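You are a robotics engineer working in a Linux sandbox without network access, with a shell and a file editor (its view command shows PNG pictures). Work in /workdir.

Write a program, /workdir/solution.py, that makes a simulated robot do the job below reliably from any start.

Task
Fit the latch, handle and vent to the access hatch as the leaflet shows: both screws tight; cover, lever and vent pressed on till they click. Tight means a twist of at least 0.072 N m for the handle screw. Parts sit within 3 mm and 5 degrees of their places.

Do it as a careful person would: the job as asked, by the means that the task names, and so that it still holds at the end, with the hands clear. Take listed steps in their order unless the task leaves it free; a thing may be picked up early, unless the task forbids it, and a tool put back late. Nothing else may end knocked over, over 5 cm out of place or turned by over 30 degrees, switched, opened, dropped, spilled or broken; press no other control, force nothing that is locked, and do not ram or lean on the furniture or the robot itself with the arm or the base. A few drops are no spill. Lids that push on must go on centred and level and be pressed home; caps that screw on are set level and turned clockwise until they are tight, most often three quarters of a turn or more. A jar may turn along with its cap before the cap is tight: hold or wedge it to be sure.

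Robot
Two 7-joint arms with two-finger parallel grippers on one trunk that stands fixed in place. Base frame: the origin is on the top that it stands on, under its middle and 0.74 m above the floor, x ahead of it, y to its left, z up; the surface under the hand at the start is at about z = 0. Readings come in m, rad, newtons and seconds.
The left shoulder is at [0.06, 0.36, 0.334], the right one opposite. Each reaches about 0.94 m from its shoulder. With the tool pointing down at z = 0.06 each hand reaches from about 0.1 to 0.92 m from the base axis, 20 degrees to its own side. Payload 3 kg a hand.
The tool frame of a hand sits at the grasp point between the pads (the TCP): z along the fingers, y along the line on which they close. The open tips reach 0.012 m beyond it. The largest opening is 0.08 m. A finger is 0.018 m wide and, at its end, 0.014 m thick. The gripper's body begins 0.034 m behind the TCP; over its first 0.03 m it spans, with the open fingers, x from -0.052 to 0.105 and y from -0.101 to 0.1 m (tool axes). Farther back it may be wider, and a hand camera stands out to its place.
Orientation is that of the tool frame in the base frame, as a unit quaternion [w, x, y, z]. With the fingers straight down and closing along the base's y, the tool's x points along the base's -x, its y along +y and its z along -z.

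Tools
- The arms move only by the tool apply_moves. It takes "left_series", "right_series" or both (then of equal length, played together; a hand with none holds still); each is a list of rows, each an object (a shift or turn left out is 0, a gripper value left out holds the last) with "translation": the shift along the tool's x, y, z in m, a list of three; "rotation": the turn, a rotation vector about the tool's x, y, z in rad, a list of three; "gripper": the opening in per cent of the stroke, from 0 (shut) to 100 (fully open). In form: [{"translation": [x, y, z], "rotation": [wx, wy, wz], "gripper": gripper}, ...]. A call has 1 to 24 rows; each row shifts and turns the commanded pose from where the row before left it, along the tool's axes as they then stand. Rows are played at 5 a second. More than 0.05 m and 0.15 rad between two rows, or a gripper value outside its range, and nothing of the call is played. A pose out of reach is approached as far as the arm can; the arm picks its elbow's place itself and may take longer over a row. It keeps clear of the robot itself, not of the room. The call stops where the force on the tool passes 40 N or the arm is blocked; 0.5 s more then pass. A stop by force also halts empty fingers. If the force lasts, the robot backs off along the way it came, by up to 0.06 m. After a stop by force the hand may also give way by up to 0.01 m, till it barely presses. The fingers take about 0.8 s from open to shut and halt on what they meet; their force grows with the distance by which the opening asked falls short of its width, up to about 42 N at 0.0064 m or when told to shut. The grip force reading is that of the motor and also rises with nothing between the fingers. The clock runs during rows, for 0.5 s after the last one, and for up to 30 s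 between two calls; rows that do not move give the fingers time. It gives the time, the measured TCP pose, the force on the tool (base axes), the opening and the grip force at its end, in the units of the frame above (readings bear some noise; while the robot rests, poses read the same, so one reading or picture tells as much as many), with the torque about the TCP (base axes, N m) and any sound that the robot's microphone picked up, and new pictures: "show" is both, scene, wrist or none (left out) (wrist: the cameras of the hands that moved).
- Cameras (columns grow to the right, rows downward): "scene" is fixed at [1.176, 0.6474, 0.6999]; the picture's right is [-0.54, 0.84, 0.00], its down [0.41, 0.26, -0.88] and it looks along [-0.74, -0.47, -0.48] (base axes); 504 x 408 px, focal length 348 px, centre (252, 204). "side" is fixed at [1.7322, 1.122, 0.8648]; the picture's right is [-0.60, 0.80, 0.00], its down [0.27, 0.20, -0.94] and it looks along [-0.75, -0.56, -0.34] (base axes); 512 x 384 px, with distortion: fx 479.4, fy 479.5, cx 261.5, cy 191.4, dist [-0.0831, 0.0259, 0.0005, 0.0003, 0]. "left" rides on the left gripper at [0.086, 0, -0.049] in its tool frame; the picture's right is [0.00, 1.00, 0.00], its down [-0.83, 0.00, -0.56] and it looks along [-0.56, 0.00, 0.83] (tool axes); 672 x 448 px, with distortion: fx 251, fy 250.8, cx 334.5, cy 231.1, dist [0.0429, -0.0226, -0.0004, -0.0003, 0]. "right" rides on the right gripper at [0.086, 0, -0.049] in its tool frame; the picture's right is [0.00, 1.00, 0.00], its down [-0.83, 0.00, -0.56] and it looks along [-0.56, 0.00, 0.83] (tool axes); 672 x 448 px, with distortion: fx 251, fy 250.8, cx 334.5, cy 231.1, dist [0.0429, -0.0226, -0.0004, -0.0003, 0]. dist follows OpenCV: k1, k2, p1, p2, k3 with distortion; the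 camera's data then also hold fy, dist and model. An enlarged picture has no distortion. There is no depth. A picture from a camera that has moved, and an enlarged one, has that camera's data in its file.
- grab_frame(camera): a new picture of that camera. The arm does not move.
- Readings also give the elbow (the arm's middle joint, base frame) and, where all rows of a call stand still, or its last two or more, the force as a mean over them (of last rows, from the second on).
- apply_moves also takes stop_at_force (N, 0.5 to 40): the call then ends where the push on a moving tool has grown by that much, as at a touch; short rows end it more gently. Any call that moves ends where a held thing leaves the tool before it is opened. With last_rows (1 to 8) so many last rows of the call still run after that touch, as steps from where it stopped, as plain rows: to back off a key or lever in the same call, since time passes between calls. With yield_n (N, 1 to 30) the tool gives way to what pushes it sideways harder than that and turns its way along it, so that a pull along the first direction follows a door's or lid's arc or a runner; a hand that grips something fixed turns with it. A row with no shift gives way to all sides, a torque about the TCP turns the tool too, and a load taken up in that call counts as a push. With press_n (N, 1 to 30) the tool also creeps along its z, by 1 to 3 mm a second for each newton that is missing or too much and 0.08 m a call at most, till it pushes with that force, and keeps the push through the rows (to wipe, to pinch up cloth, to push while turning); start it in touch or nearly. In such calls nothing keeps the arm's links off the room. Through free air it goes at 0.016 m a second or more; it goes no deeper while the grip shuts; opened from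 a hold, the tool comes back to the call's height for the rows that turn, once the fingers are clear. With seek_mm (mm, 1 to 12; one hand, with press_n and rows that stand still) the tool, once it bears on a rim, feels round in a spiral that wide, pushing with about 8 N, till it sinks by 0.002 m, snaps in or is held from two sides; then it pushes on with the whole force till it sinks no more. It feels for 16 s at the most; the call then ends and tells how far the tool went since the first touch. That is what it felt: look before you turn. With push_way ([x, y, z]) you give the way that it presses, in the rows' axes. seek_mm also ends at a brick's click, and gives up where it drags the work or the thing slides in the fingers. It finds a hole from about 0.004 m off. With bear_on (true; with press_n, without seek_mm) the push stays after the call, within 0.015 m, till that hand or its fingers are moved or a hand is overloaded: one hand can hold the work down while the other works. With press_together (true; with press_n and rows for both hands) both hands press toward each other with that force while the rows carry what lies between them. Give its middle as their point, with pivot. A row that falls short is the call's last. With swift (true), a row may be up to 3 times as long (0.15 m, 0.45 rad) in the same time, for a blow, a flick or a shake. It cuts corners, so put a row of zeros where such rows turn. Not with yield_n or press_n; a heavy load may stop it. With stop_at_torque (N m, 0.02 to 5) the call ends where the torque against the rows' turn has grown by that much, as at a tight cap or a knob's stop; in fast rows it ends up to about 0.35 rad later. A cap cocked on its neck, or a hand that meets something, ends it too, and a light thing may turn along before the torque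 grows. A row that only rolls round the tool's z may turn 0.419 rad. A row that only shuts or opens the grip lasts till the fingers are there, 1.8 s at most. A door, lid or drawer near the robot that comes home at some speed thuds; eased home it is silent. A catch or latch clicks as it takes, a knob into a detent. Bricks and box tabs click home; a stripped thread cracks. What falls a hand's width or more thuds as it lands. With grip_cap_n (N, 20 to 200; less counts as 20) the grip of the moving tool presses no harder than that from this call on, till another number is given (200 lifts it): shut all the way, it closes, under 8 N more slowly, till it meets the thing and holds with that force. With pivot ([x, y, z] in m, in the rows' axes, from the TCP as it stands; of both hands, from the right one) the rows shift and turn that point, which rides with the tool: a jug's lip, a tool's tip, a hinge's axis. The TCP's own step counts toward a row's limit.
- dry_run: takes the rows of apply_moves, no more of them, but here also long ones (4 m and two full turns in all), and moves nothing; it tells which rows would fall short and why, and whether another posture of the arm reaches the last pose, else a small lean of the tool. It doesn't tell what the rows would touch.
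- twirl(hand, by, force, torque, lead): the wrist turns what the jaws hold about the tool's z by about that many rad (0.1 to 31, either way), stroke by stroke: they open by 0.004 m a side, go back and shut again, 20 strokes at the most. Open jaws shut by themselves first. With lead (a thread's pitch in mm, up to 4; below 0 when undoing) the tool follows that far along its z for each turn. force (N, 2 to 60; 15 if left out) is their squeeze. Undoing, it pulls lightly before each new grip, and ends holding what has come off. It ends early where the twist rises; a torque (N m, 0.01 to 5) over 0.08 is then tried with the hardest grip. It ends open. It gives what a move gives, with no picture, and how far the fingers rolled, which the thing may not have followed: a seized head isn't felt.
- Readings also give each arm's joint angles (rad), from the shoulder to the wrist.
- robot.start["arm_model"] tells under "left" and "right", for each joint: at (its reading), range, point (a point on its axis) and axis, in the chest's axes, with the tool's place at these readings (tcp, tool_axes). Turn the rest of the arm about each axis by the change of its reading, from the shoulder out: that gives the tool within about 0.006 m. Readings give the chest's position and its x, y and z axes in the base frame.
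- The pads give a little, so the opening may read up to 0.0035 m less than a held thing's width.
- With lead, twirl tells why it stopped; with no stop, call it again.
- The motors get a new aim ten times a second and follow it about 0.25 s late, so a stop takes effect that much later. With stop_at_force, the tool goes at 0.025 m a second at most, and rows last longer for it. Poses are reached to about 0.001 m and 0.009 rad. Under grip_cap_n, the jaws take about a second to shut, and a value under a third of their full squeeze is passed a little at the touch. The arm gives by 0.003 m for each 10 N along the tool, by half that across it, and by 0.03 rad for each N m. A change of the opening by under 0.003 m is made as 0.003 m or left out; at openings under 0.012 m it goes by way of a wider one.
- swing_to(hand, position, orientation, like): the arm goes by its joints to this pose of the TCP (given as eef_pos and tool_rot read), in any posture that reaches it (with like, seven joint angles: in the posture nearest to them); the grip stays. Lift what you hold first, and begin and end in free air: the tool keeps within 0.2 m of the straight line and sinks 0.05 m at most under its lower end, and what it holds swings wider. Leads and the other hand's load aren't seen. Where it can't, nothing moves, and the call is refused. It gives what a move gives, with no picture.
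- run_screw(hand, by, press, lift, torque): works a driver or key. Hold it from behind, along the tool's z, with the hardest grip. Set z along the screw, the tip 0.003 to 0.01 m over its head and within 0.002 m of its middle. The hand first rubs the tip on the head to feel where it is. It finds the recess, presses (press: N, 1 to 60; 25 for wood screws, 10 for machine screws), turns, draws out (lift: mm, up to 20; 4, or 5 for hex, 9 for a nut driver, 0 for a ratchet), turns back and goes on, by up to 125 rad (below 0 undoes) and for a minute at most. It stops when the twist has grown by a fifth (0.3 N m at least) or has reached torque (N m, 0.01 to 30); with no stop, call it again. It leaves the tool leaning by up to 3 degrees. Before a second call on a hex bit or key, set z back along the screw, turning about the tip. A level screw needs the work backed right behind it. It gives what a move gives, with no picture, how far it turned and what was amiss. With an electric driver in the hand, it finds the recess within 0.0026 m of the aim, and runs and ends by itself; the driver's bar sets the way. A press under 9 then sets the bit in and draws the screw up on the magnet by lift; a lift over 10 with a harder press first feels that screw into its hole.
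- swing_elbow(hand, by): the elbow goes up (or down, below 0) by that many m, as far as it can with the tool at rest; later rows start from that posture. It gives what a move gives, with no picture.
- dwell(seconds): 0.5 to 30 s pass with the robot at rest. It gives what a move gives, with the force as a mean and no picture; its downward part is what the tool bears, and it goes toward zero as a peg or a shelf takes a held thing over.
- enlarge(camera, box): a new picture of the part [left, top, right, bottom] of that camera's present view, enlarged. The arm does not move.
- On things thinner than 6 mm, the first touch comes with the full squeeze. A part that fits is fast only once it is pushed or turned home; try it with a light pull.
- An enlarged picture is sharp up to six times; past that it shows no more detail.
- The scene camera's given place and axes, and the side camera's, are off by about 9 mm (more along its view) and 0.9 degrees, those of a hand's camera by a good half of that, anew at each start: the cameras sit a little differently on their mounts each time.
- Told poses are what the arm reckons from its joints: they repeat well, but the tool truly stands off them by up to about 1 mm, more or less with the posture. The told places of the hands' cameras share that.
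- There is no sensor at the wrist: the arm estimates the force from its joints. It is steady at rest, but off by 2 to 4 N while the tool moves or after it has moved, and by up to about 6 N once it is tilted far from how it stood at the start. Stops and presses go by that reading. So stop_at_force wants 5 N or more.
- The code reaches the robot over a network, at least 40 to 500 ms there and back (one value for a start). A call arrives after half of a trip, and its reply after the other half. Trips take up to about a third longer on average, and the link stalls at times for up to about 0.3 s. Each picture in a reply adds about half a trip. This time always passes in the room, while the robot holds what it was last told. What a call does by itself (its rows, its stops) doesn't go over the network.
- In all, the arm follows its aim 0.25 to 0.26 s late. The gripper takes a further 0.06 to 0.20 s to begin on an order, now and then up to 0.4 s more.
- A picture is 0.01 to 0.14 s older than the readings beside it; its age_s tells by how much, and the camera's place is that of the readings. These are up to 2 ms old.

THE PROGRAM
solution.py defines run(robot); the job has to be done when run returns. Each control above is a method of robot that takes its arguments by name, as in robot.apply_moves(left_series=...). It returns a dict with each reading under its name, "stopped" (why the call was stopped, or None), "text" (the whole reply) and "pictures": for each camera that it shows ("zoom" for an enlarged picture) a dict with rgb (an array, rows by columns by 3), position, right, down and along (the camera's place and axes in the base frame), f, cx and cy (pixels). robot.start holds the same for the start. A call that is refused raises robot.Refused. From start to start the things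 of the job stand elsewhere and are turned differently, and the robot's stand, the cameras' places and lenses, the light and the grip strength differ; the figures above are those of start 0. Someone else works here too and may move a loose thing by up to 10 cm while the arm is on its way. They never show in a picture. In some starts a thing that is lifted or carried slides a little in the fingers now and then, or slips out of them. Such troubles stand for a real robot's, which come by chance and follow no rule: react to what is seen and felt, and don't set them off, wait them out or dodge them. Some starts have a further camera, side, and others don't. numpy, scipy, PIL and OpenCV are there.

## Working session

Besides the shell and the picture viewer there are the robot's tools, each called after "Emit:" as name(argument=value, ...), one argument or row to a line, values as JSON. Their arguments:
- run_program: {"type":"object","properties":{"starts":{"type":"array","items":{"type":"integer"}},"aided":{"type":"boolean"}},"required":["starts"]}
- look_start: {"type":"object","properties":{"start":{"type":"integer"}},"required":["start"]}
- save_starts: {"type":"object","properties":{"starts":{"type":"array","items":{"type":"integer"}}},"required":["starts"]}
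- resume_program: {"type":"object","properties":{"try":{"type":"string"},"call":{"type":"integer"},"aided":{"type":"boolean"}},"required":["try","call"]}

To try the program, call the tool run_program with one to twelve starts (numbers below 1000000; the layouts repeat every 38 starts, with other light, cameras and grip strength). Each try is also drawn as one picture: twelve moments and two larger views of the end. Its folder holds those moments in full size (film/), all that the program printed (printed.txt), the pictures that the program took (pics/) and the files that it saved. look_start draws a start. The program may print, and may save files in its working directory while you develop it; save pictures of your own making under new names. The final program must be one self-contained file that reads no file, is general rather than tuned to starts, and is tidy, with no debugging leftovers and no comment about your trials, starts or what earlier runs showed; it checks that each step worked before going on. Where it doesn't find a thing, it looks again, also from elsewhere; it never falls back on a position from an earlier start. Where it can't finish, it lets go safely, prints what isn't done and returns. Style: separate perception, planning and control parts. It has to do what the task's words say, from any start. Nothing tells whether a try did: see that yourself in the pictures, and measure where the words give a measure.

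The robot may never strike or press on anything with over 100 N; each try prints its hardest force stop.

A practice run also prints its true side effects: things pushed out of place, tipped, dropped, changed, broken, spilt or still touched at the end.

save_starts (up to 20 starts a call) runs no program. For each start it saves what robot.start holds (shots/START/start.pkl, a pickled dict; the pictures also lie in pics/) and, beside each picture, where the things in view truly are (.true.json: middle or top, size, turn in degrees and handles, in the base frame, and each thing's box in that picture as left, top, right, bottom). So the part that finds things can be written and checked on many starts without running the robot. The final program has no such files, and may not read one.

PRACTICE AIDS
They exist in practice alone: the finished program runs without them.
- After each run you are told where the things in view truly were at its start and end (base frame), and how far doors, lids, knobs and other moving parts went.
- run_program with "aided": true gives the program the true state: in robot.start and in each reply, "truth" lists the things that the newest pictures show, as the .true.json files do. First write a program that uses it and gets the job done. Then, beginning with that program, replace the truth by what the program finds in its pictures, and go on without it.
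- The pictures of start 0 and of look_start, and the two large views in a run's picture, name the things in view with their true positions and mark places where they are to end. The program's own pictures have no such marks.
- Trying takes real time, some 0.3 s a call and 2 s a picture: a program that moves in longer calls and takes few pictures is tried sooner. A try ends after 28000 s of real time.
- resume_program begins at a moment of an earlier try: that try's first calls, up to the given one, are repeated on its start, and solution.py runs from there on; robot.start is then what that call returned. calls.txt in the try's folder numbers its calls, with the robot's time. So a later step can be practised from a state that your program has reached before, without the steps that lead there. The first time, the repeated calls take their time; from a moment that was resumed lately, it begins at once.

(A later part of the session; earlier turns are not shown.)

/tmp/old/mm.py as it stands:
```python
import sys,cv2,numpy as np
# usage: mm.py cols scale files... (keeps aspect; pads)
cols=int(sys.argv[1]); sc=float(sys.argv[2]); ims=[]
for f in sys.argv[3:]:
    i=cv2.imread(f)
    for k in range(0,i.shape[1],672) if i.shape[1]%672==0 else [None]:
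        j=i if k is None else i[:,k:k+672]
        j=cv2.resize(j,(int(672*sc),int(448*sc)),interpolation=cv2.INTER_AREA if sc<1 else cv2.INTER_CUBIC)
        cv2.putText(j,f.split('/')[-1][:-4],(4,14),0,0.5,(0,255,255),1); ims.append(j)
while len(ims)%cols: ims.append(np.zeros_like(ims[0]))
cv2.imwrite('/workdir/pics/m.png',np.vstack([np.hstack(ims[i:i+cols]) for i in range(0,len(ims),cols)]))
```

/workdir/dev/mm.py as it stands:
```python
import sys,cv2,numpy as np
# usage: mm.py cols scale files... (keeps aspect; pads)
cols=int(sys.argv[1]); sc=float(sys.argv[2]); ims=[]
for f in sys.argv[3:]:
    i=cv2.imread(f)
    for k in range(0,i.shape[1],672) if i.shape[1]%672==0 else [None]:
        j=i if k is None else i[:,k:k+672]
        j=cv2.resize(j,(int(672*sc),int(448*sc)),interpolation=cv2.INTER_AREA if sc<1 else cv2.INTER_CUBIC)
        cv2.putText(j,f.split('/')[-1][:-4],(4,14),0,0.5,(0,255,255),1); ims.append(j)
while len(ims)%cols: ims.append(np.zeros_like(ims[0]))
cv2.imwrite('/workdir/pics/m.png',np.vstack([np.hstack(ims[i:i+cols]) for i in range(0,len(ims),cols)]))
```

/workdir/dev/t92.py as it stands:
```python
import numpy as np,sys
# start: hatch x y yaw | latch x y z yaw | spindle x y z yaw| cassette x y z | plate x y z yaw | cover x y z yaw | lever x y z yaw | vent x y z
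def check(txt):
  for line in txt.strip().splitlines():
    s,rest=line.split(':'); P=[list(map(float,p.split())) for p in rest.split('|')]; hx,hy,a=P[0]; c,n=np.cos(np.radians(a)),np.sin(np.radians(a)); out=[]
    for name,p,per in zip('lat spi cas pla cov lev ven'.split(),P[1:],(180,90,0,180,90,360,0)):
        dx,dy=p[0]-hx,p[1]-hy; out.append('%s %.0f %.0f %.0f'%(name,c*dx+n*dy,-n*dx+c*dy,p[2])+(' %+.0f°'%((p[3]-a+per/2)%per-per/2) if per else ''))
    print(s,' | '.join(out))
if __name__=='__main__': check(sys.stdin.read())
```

```bash
cd /workdir && python3 dev/t92.py <<'EOF'
462:534 -449 131|546 -358 31 131|526 -375 54 41|526 -375 45|524 -375 56 131|525 -375 62 131|487 -408 91 131|562 -508 53
464:521 -446 138|522 -354 31 -42|504 -374 54 46|504 -374 45|503 -373 56 -42|503 -373 62 138|469 -411 91 138|555 -501 53
EOF
cmp solution.py /tmp/solution_v5.py && echo "solution.py unchanged"; grep -H "slipped\|missed\|met something" runs/060_*/printed.txt runs/061_*/printed.txt | sed 's/printed.txt:Trouble while trying to//' | cut -c6-130; grep -n "^LATCH" -A3 src/b_parts.py; grep -n "def latch_shape" -A12 src/b_parts.py
python3 - <<'EOF'
import cv2,numpy as np
cv2.imwrite('/workdir/pics/m.png',np.vstack([cv2.imread('/workdir/runs/061_start%d/film.png'%s)[600:] for s in (462,464)]))
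EOF
```

```text
462 lat 61 -69 31 +0° | spi 61 -43 54 +0° | cas 61 -43 45 | pla 62 -41 56 +0° | cov 62 -42 62 +0° | lev 62 9 91 +0° | ven -63 18 53
464 lat 61 -69 31 +0° | spi 61 -42 54 -2° | cas 61 -42 45 | pla 62 -42 56 +0° | cov 62 -42 62 +0° | lev 62 9 91 +0° | ven -62 18 53
solution.py unchanged
060_start446/ fit the second screw: the fingers missed the second screw.
060_start448/ fit the first screw: the screw slipped out of the fingers.
060_start451/ fit the lever: the fingers met something on their way to the lever.
060_start451/ fit the lever: the fingers met something on their way to the lever.
060_start453/ fit the lever: the fingers met something on their way to the lever.
060_start455/ fit the second screw: the fingers missed the second screw.
061_start462/ fit the rose plate: the fingers missed the rose plate.
061_start464/ fit the latch: the fingers met something on their way to the latch.
103:LATCH = Kind("latch", latch_shape(), [((0, 43, 9.2), EX, 20, -4.5), ((0, 25, 9.2), EZ, 18.4, -4.5),
104-                                      ((0, 26, 9.2), EX, 20, -4.5), *(((x, 58.8, 9.2), EY, 3, 2) for x in (-21, 21))],
105-             ups=(EZ, -EZ, (0.972, -0.236, 0), (-0.972, -0.236, 0)))
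106-SPINDLE = Kind("spindle", Shape(1.5).box((-3.9, 3.9), (-3.9, 3.9), (-36, 36), 0.8),
49:def latch_shape():
50-    shape = Shape(1.5).box((-10, 10), (-19, 57.3), (0, 18.4)).box((-28, 28), (57.3, 60.3), (0, 18.4), 0.3)
51-    shape.box((-7, 7), (58.3, 71), (2.7, 15.7), 2.3)
52-    return shape.square((0, 0, 18.4), (9.6, 9.6)).square((0, 0, 0), (9.6, 9.6), -EZ)
53-
54-
55-def plate_shape():
56-    shape = Shape(1.5).box((-26, 26), (-26, 26), (0, 9.8))
57-    for z, up in ((9.8, 1), (0, -1)):
58-        shape.ring((0, 0, z), 13.2, up).ring((-19.5, 0, z), 6, up).ring((19.5, 0, z), 6, up)
59-    return shape
60-
61-
```

View /workdir/pics/m.png

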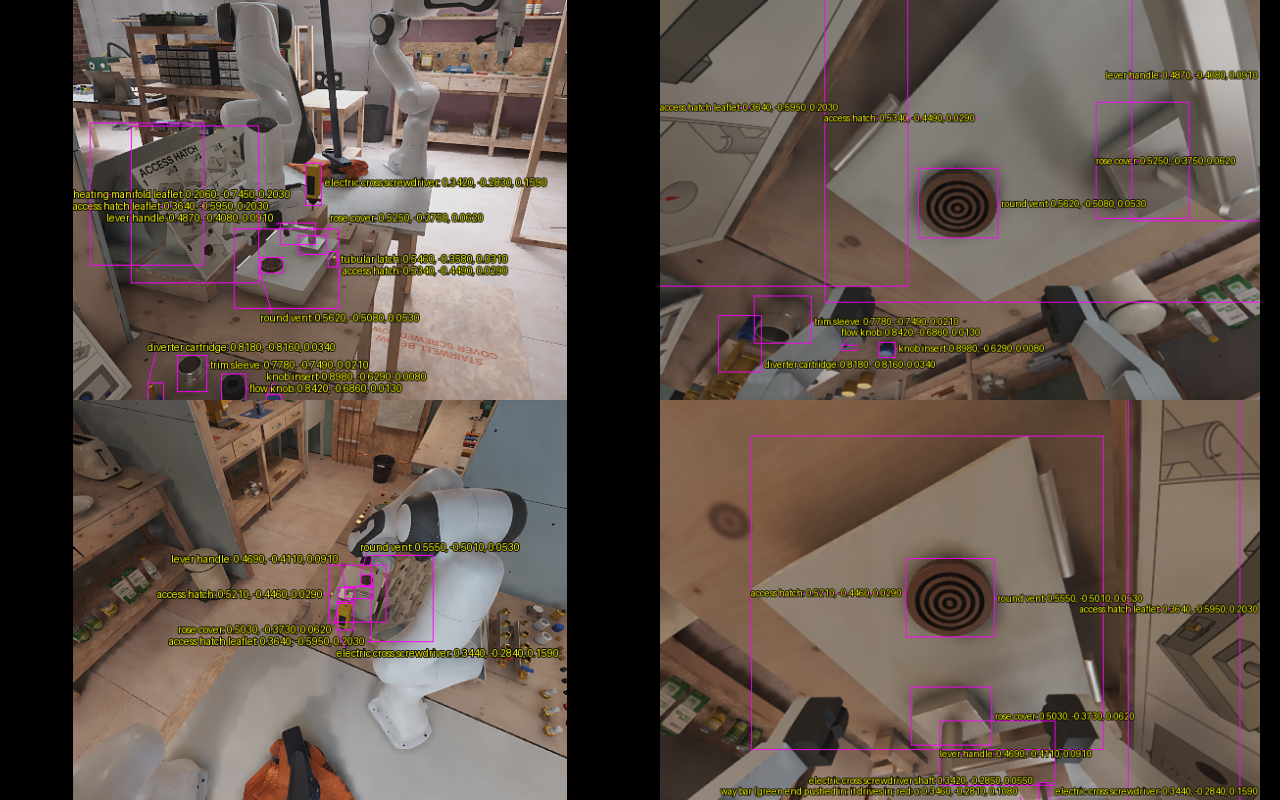

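```bash
cd /workdir && grep -n "class Kind" -A26 src/b_parts.py; grep -n -i "latch" src/*.py | cut -c1-150 | head -30; cd runs/061_start464/pics; L=$(ls *_zoom.png | sort -n | sed -n 16,69p | tr '\n' ' '); python3 /workdir/dev/mm.py 9 0.26 $L
```

```text
3:class Kind:
4-    """A sort of part: its shape, its symmetries, where it can be pinched and how it can lie.
5-
6-    A pinch is a point, the line along which the fingers close, the width there, and how far
7-    the tips have to reach past the point for a safe hold (below zero they may stay short of it).
8-    A round part is the same after any turn about its z axis.
9-    """
10-
11-    def __init__(self, name, shape, pinches=(), turns=1, is_round=False, ups=(EZ,), others=()):
12-        self.name, self.shape, self.is_round = name, shape.finish(), is_round
13-        self.pinches = [(np.array(point) * MM, unit(axis), width * MM, past * MM)
14-                        for point, axis, width, past in pinches]
15-        self.turns, turns = turns, 24 if is_round else turns
16-        self.symmetries = [other @ turn(EZ, 2 * math.pi * i / turns) for other in (np.eye(4), *others)
17-                           for i in range(turns)]
18-        self.corners = shape.corners()
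19-        self.middle = (self.corners.min(0) + self.corners.max(0)) / 2
20-        self.radius = np.linalg.norm(self.corners - self.middle, axis=1).max()
21-        self.ups = [unit(up) for up in ups]
22-
23-    def lying(self, up, x, y, yaw, level=0.0):
24-        """The pose in which the part rests on a level top with that side up and its middle over x, y."""
25-        rotation = rotations(EZ, yaw) @ axes_from(up, EY if abs(up[1]) < 0.9 else EZ).T
26-        middle = rotation @ self.middle
27-        return frame((x - middle[0], y - middle[1], level - (self.corners @ up).min()), rotation)
28-
29-
src/a_geometry.py:1:"""Fits the latch, handle and vent to the access hatch, in the order of the leaflet.
src/b_parts.py:49:def latch_shape():
src/b_parts.py:103:LATCH = Kind("latch", latch_shape(), [((0, 43, 9.2), EX, 20, -4.5), ((0, 25, 9.2), EZ, 18.4, -4.5),
src/b_parts.py:127:    ("latch", LATCH, shift(-62 * MM, 37.7 * MM, 23.5 * MM), (0, 27, 0), (0, -58, 0)),
src/c_search.py:312:        # With its faceplate over an edge, the latch can lie flat on its side.
src/c_search.py:313:        found += [(side * EX, -18 * MM, False) for side in (1, -1) if kind is LATCH]
src/f_moves.py:292:    for part in (part for part in world.parts if not part.fitted and part.kind in (LATCH, COVER, VENT)):
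src/f_moves.py:293:        if part.kind is LATCH:
src/f_moves.py:297:        gaps = [room.gaps(hand_solids(30 if part.kind is LATCH else 70), hatches @ tool, 0.02, 0.0).min(1)
src/h_sight.py:94:        order = (VENT, COVER, PLATE, LATCH, CASSETTE, LEVER, SPINDLE, SCREW)
src/h_sight.py:303:        points = points[points[:, 2] > 0.05] if kind is not LATCH else points[kind.corners[:, 1] > 0.05]
src/h_sight.py:304:        azimuths = [yaw_of(home) + turned * DEG for turned in (60, 120)] if kind is LATCH else [None, None]
src/h_sight.py:306:        ignored = [thing for thing in (world.hatch, *world.riders())[kind is LATCH:] if thing not in tall]
src/h_sight.py:309:            pictures += self.views(points, 0.13 + kind.radius, (45 if kind is LATCH else 32) * DEG, 1, pictures,
src/j_job.py:9:ENTERED = {LATCH: (35, 7), SPINDLE: (5, 7), CASSETTE: (11, 25), PLATE: (1.6, 4), SCREW: (7, 20),
src/j_job.py:11:FITTED = {**ENTERED, LATCH: (1.5, 5), CASSETTE: (2.5, 8), COVER: (1.5, 3), LEVER: (2, 4), VENT: (1.5, 3)}
src/j_job.py:107:        if kind is LATCH:
src/j_job.py:108:            self.push_latch(part)
src/j_job.py:219:    def push_latch(self, latch):
src/j_job.py:220:        """Pushes the latch home by its faceplate, with a finger on either side of the bolt."""
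src/j_job.py:222:        home = world.hatch.pose @ latch.seat.home
src/j_job.py:223:        out = max((inverse(home) @ latch.pose)[1, 3], 0) + 8 * MM
src/j_job.py:227:        choices = cheapest(hand.space(without=[latch]), hand.joints, [(0, path) for path in paths], 2)
src/j_job.py:231:            latch.pose = home
```

View /workdir/pics/m.png

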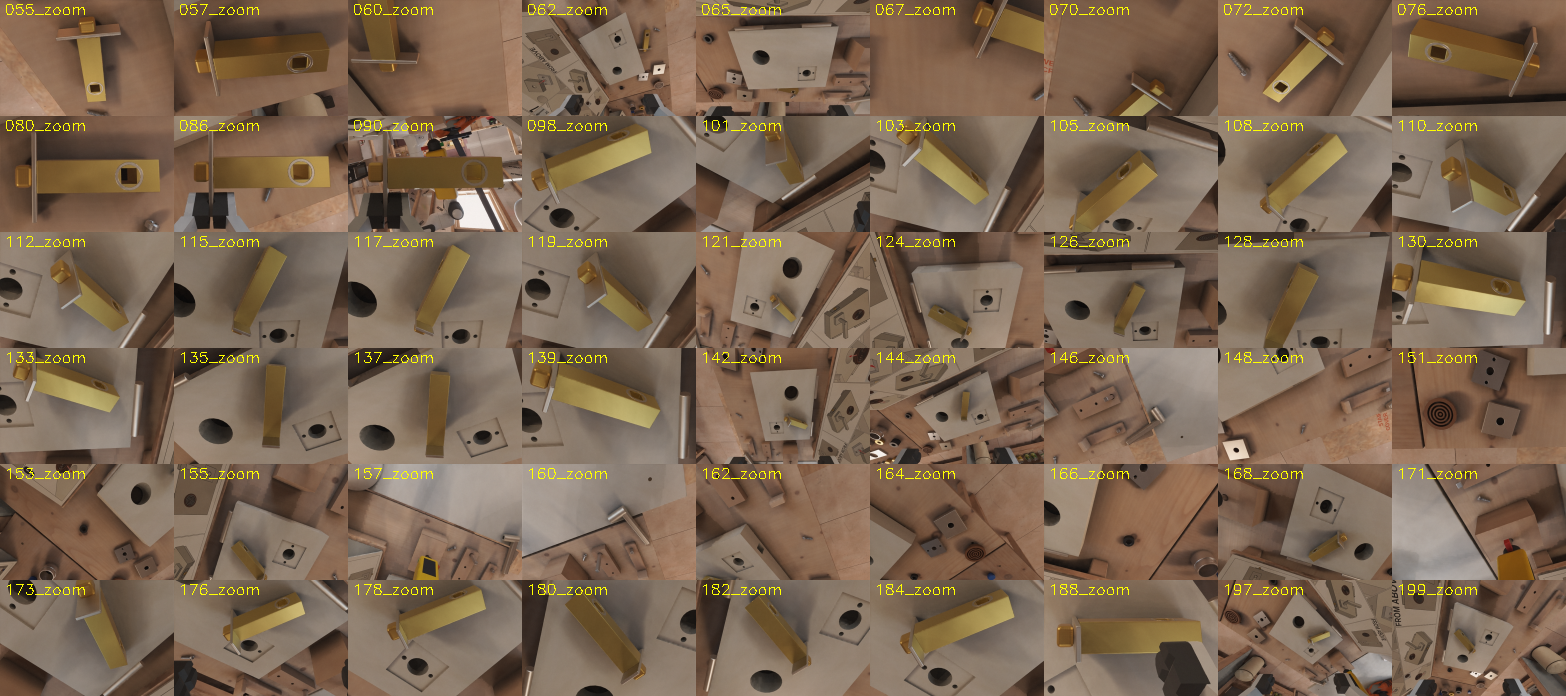

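```bash
cd /workdir/runs/061_start464/pics; L=$(ls *_zoom.png | sort -n | sed -n 72,110p | tr '\n' ' '); python3 /workdir/dev/mm.py 8 0.29 080_zoom.png $L; cp /workdir/pics/m.png /workdir/pics/m2.png; cd /workdir; ls pics | grep -i "leaf" | head; grep -l "turned" runs/0*/printed.txt | head -3; ls runs/061_start464
```

```text
leaf.png
calls.txt
film
film.png
pics
printed.txt
solution.py
```

View /workdir/pics/m2.png

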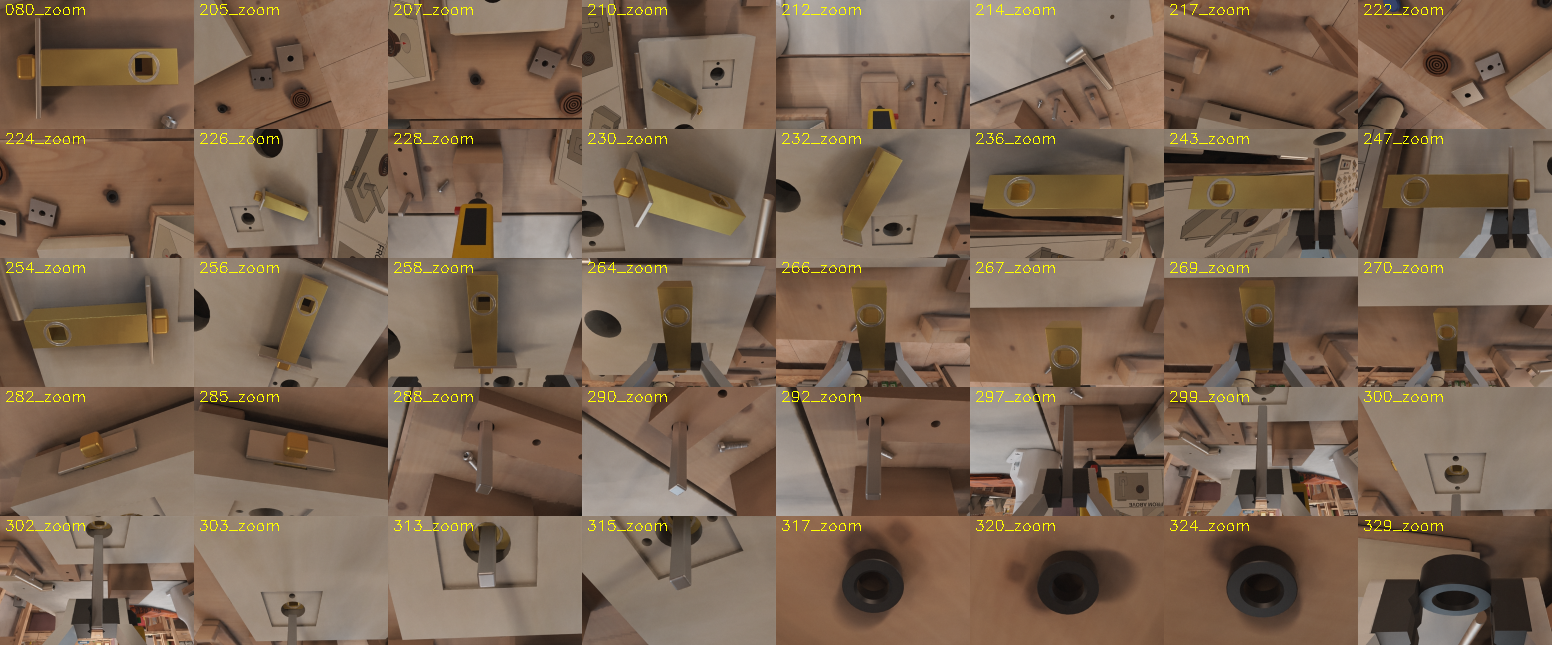

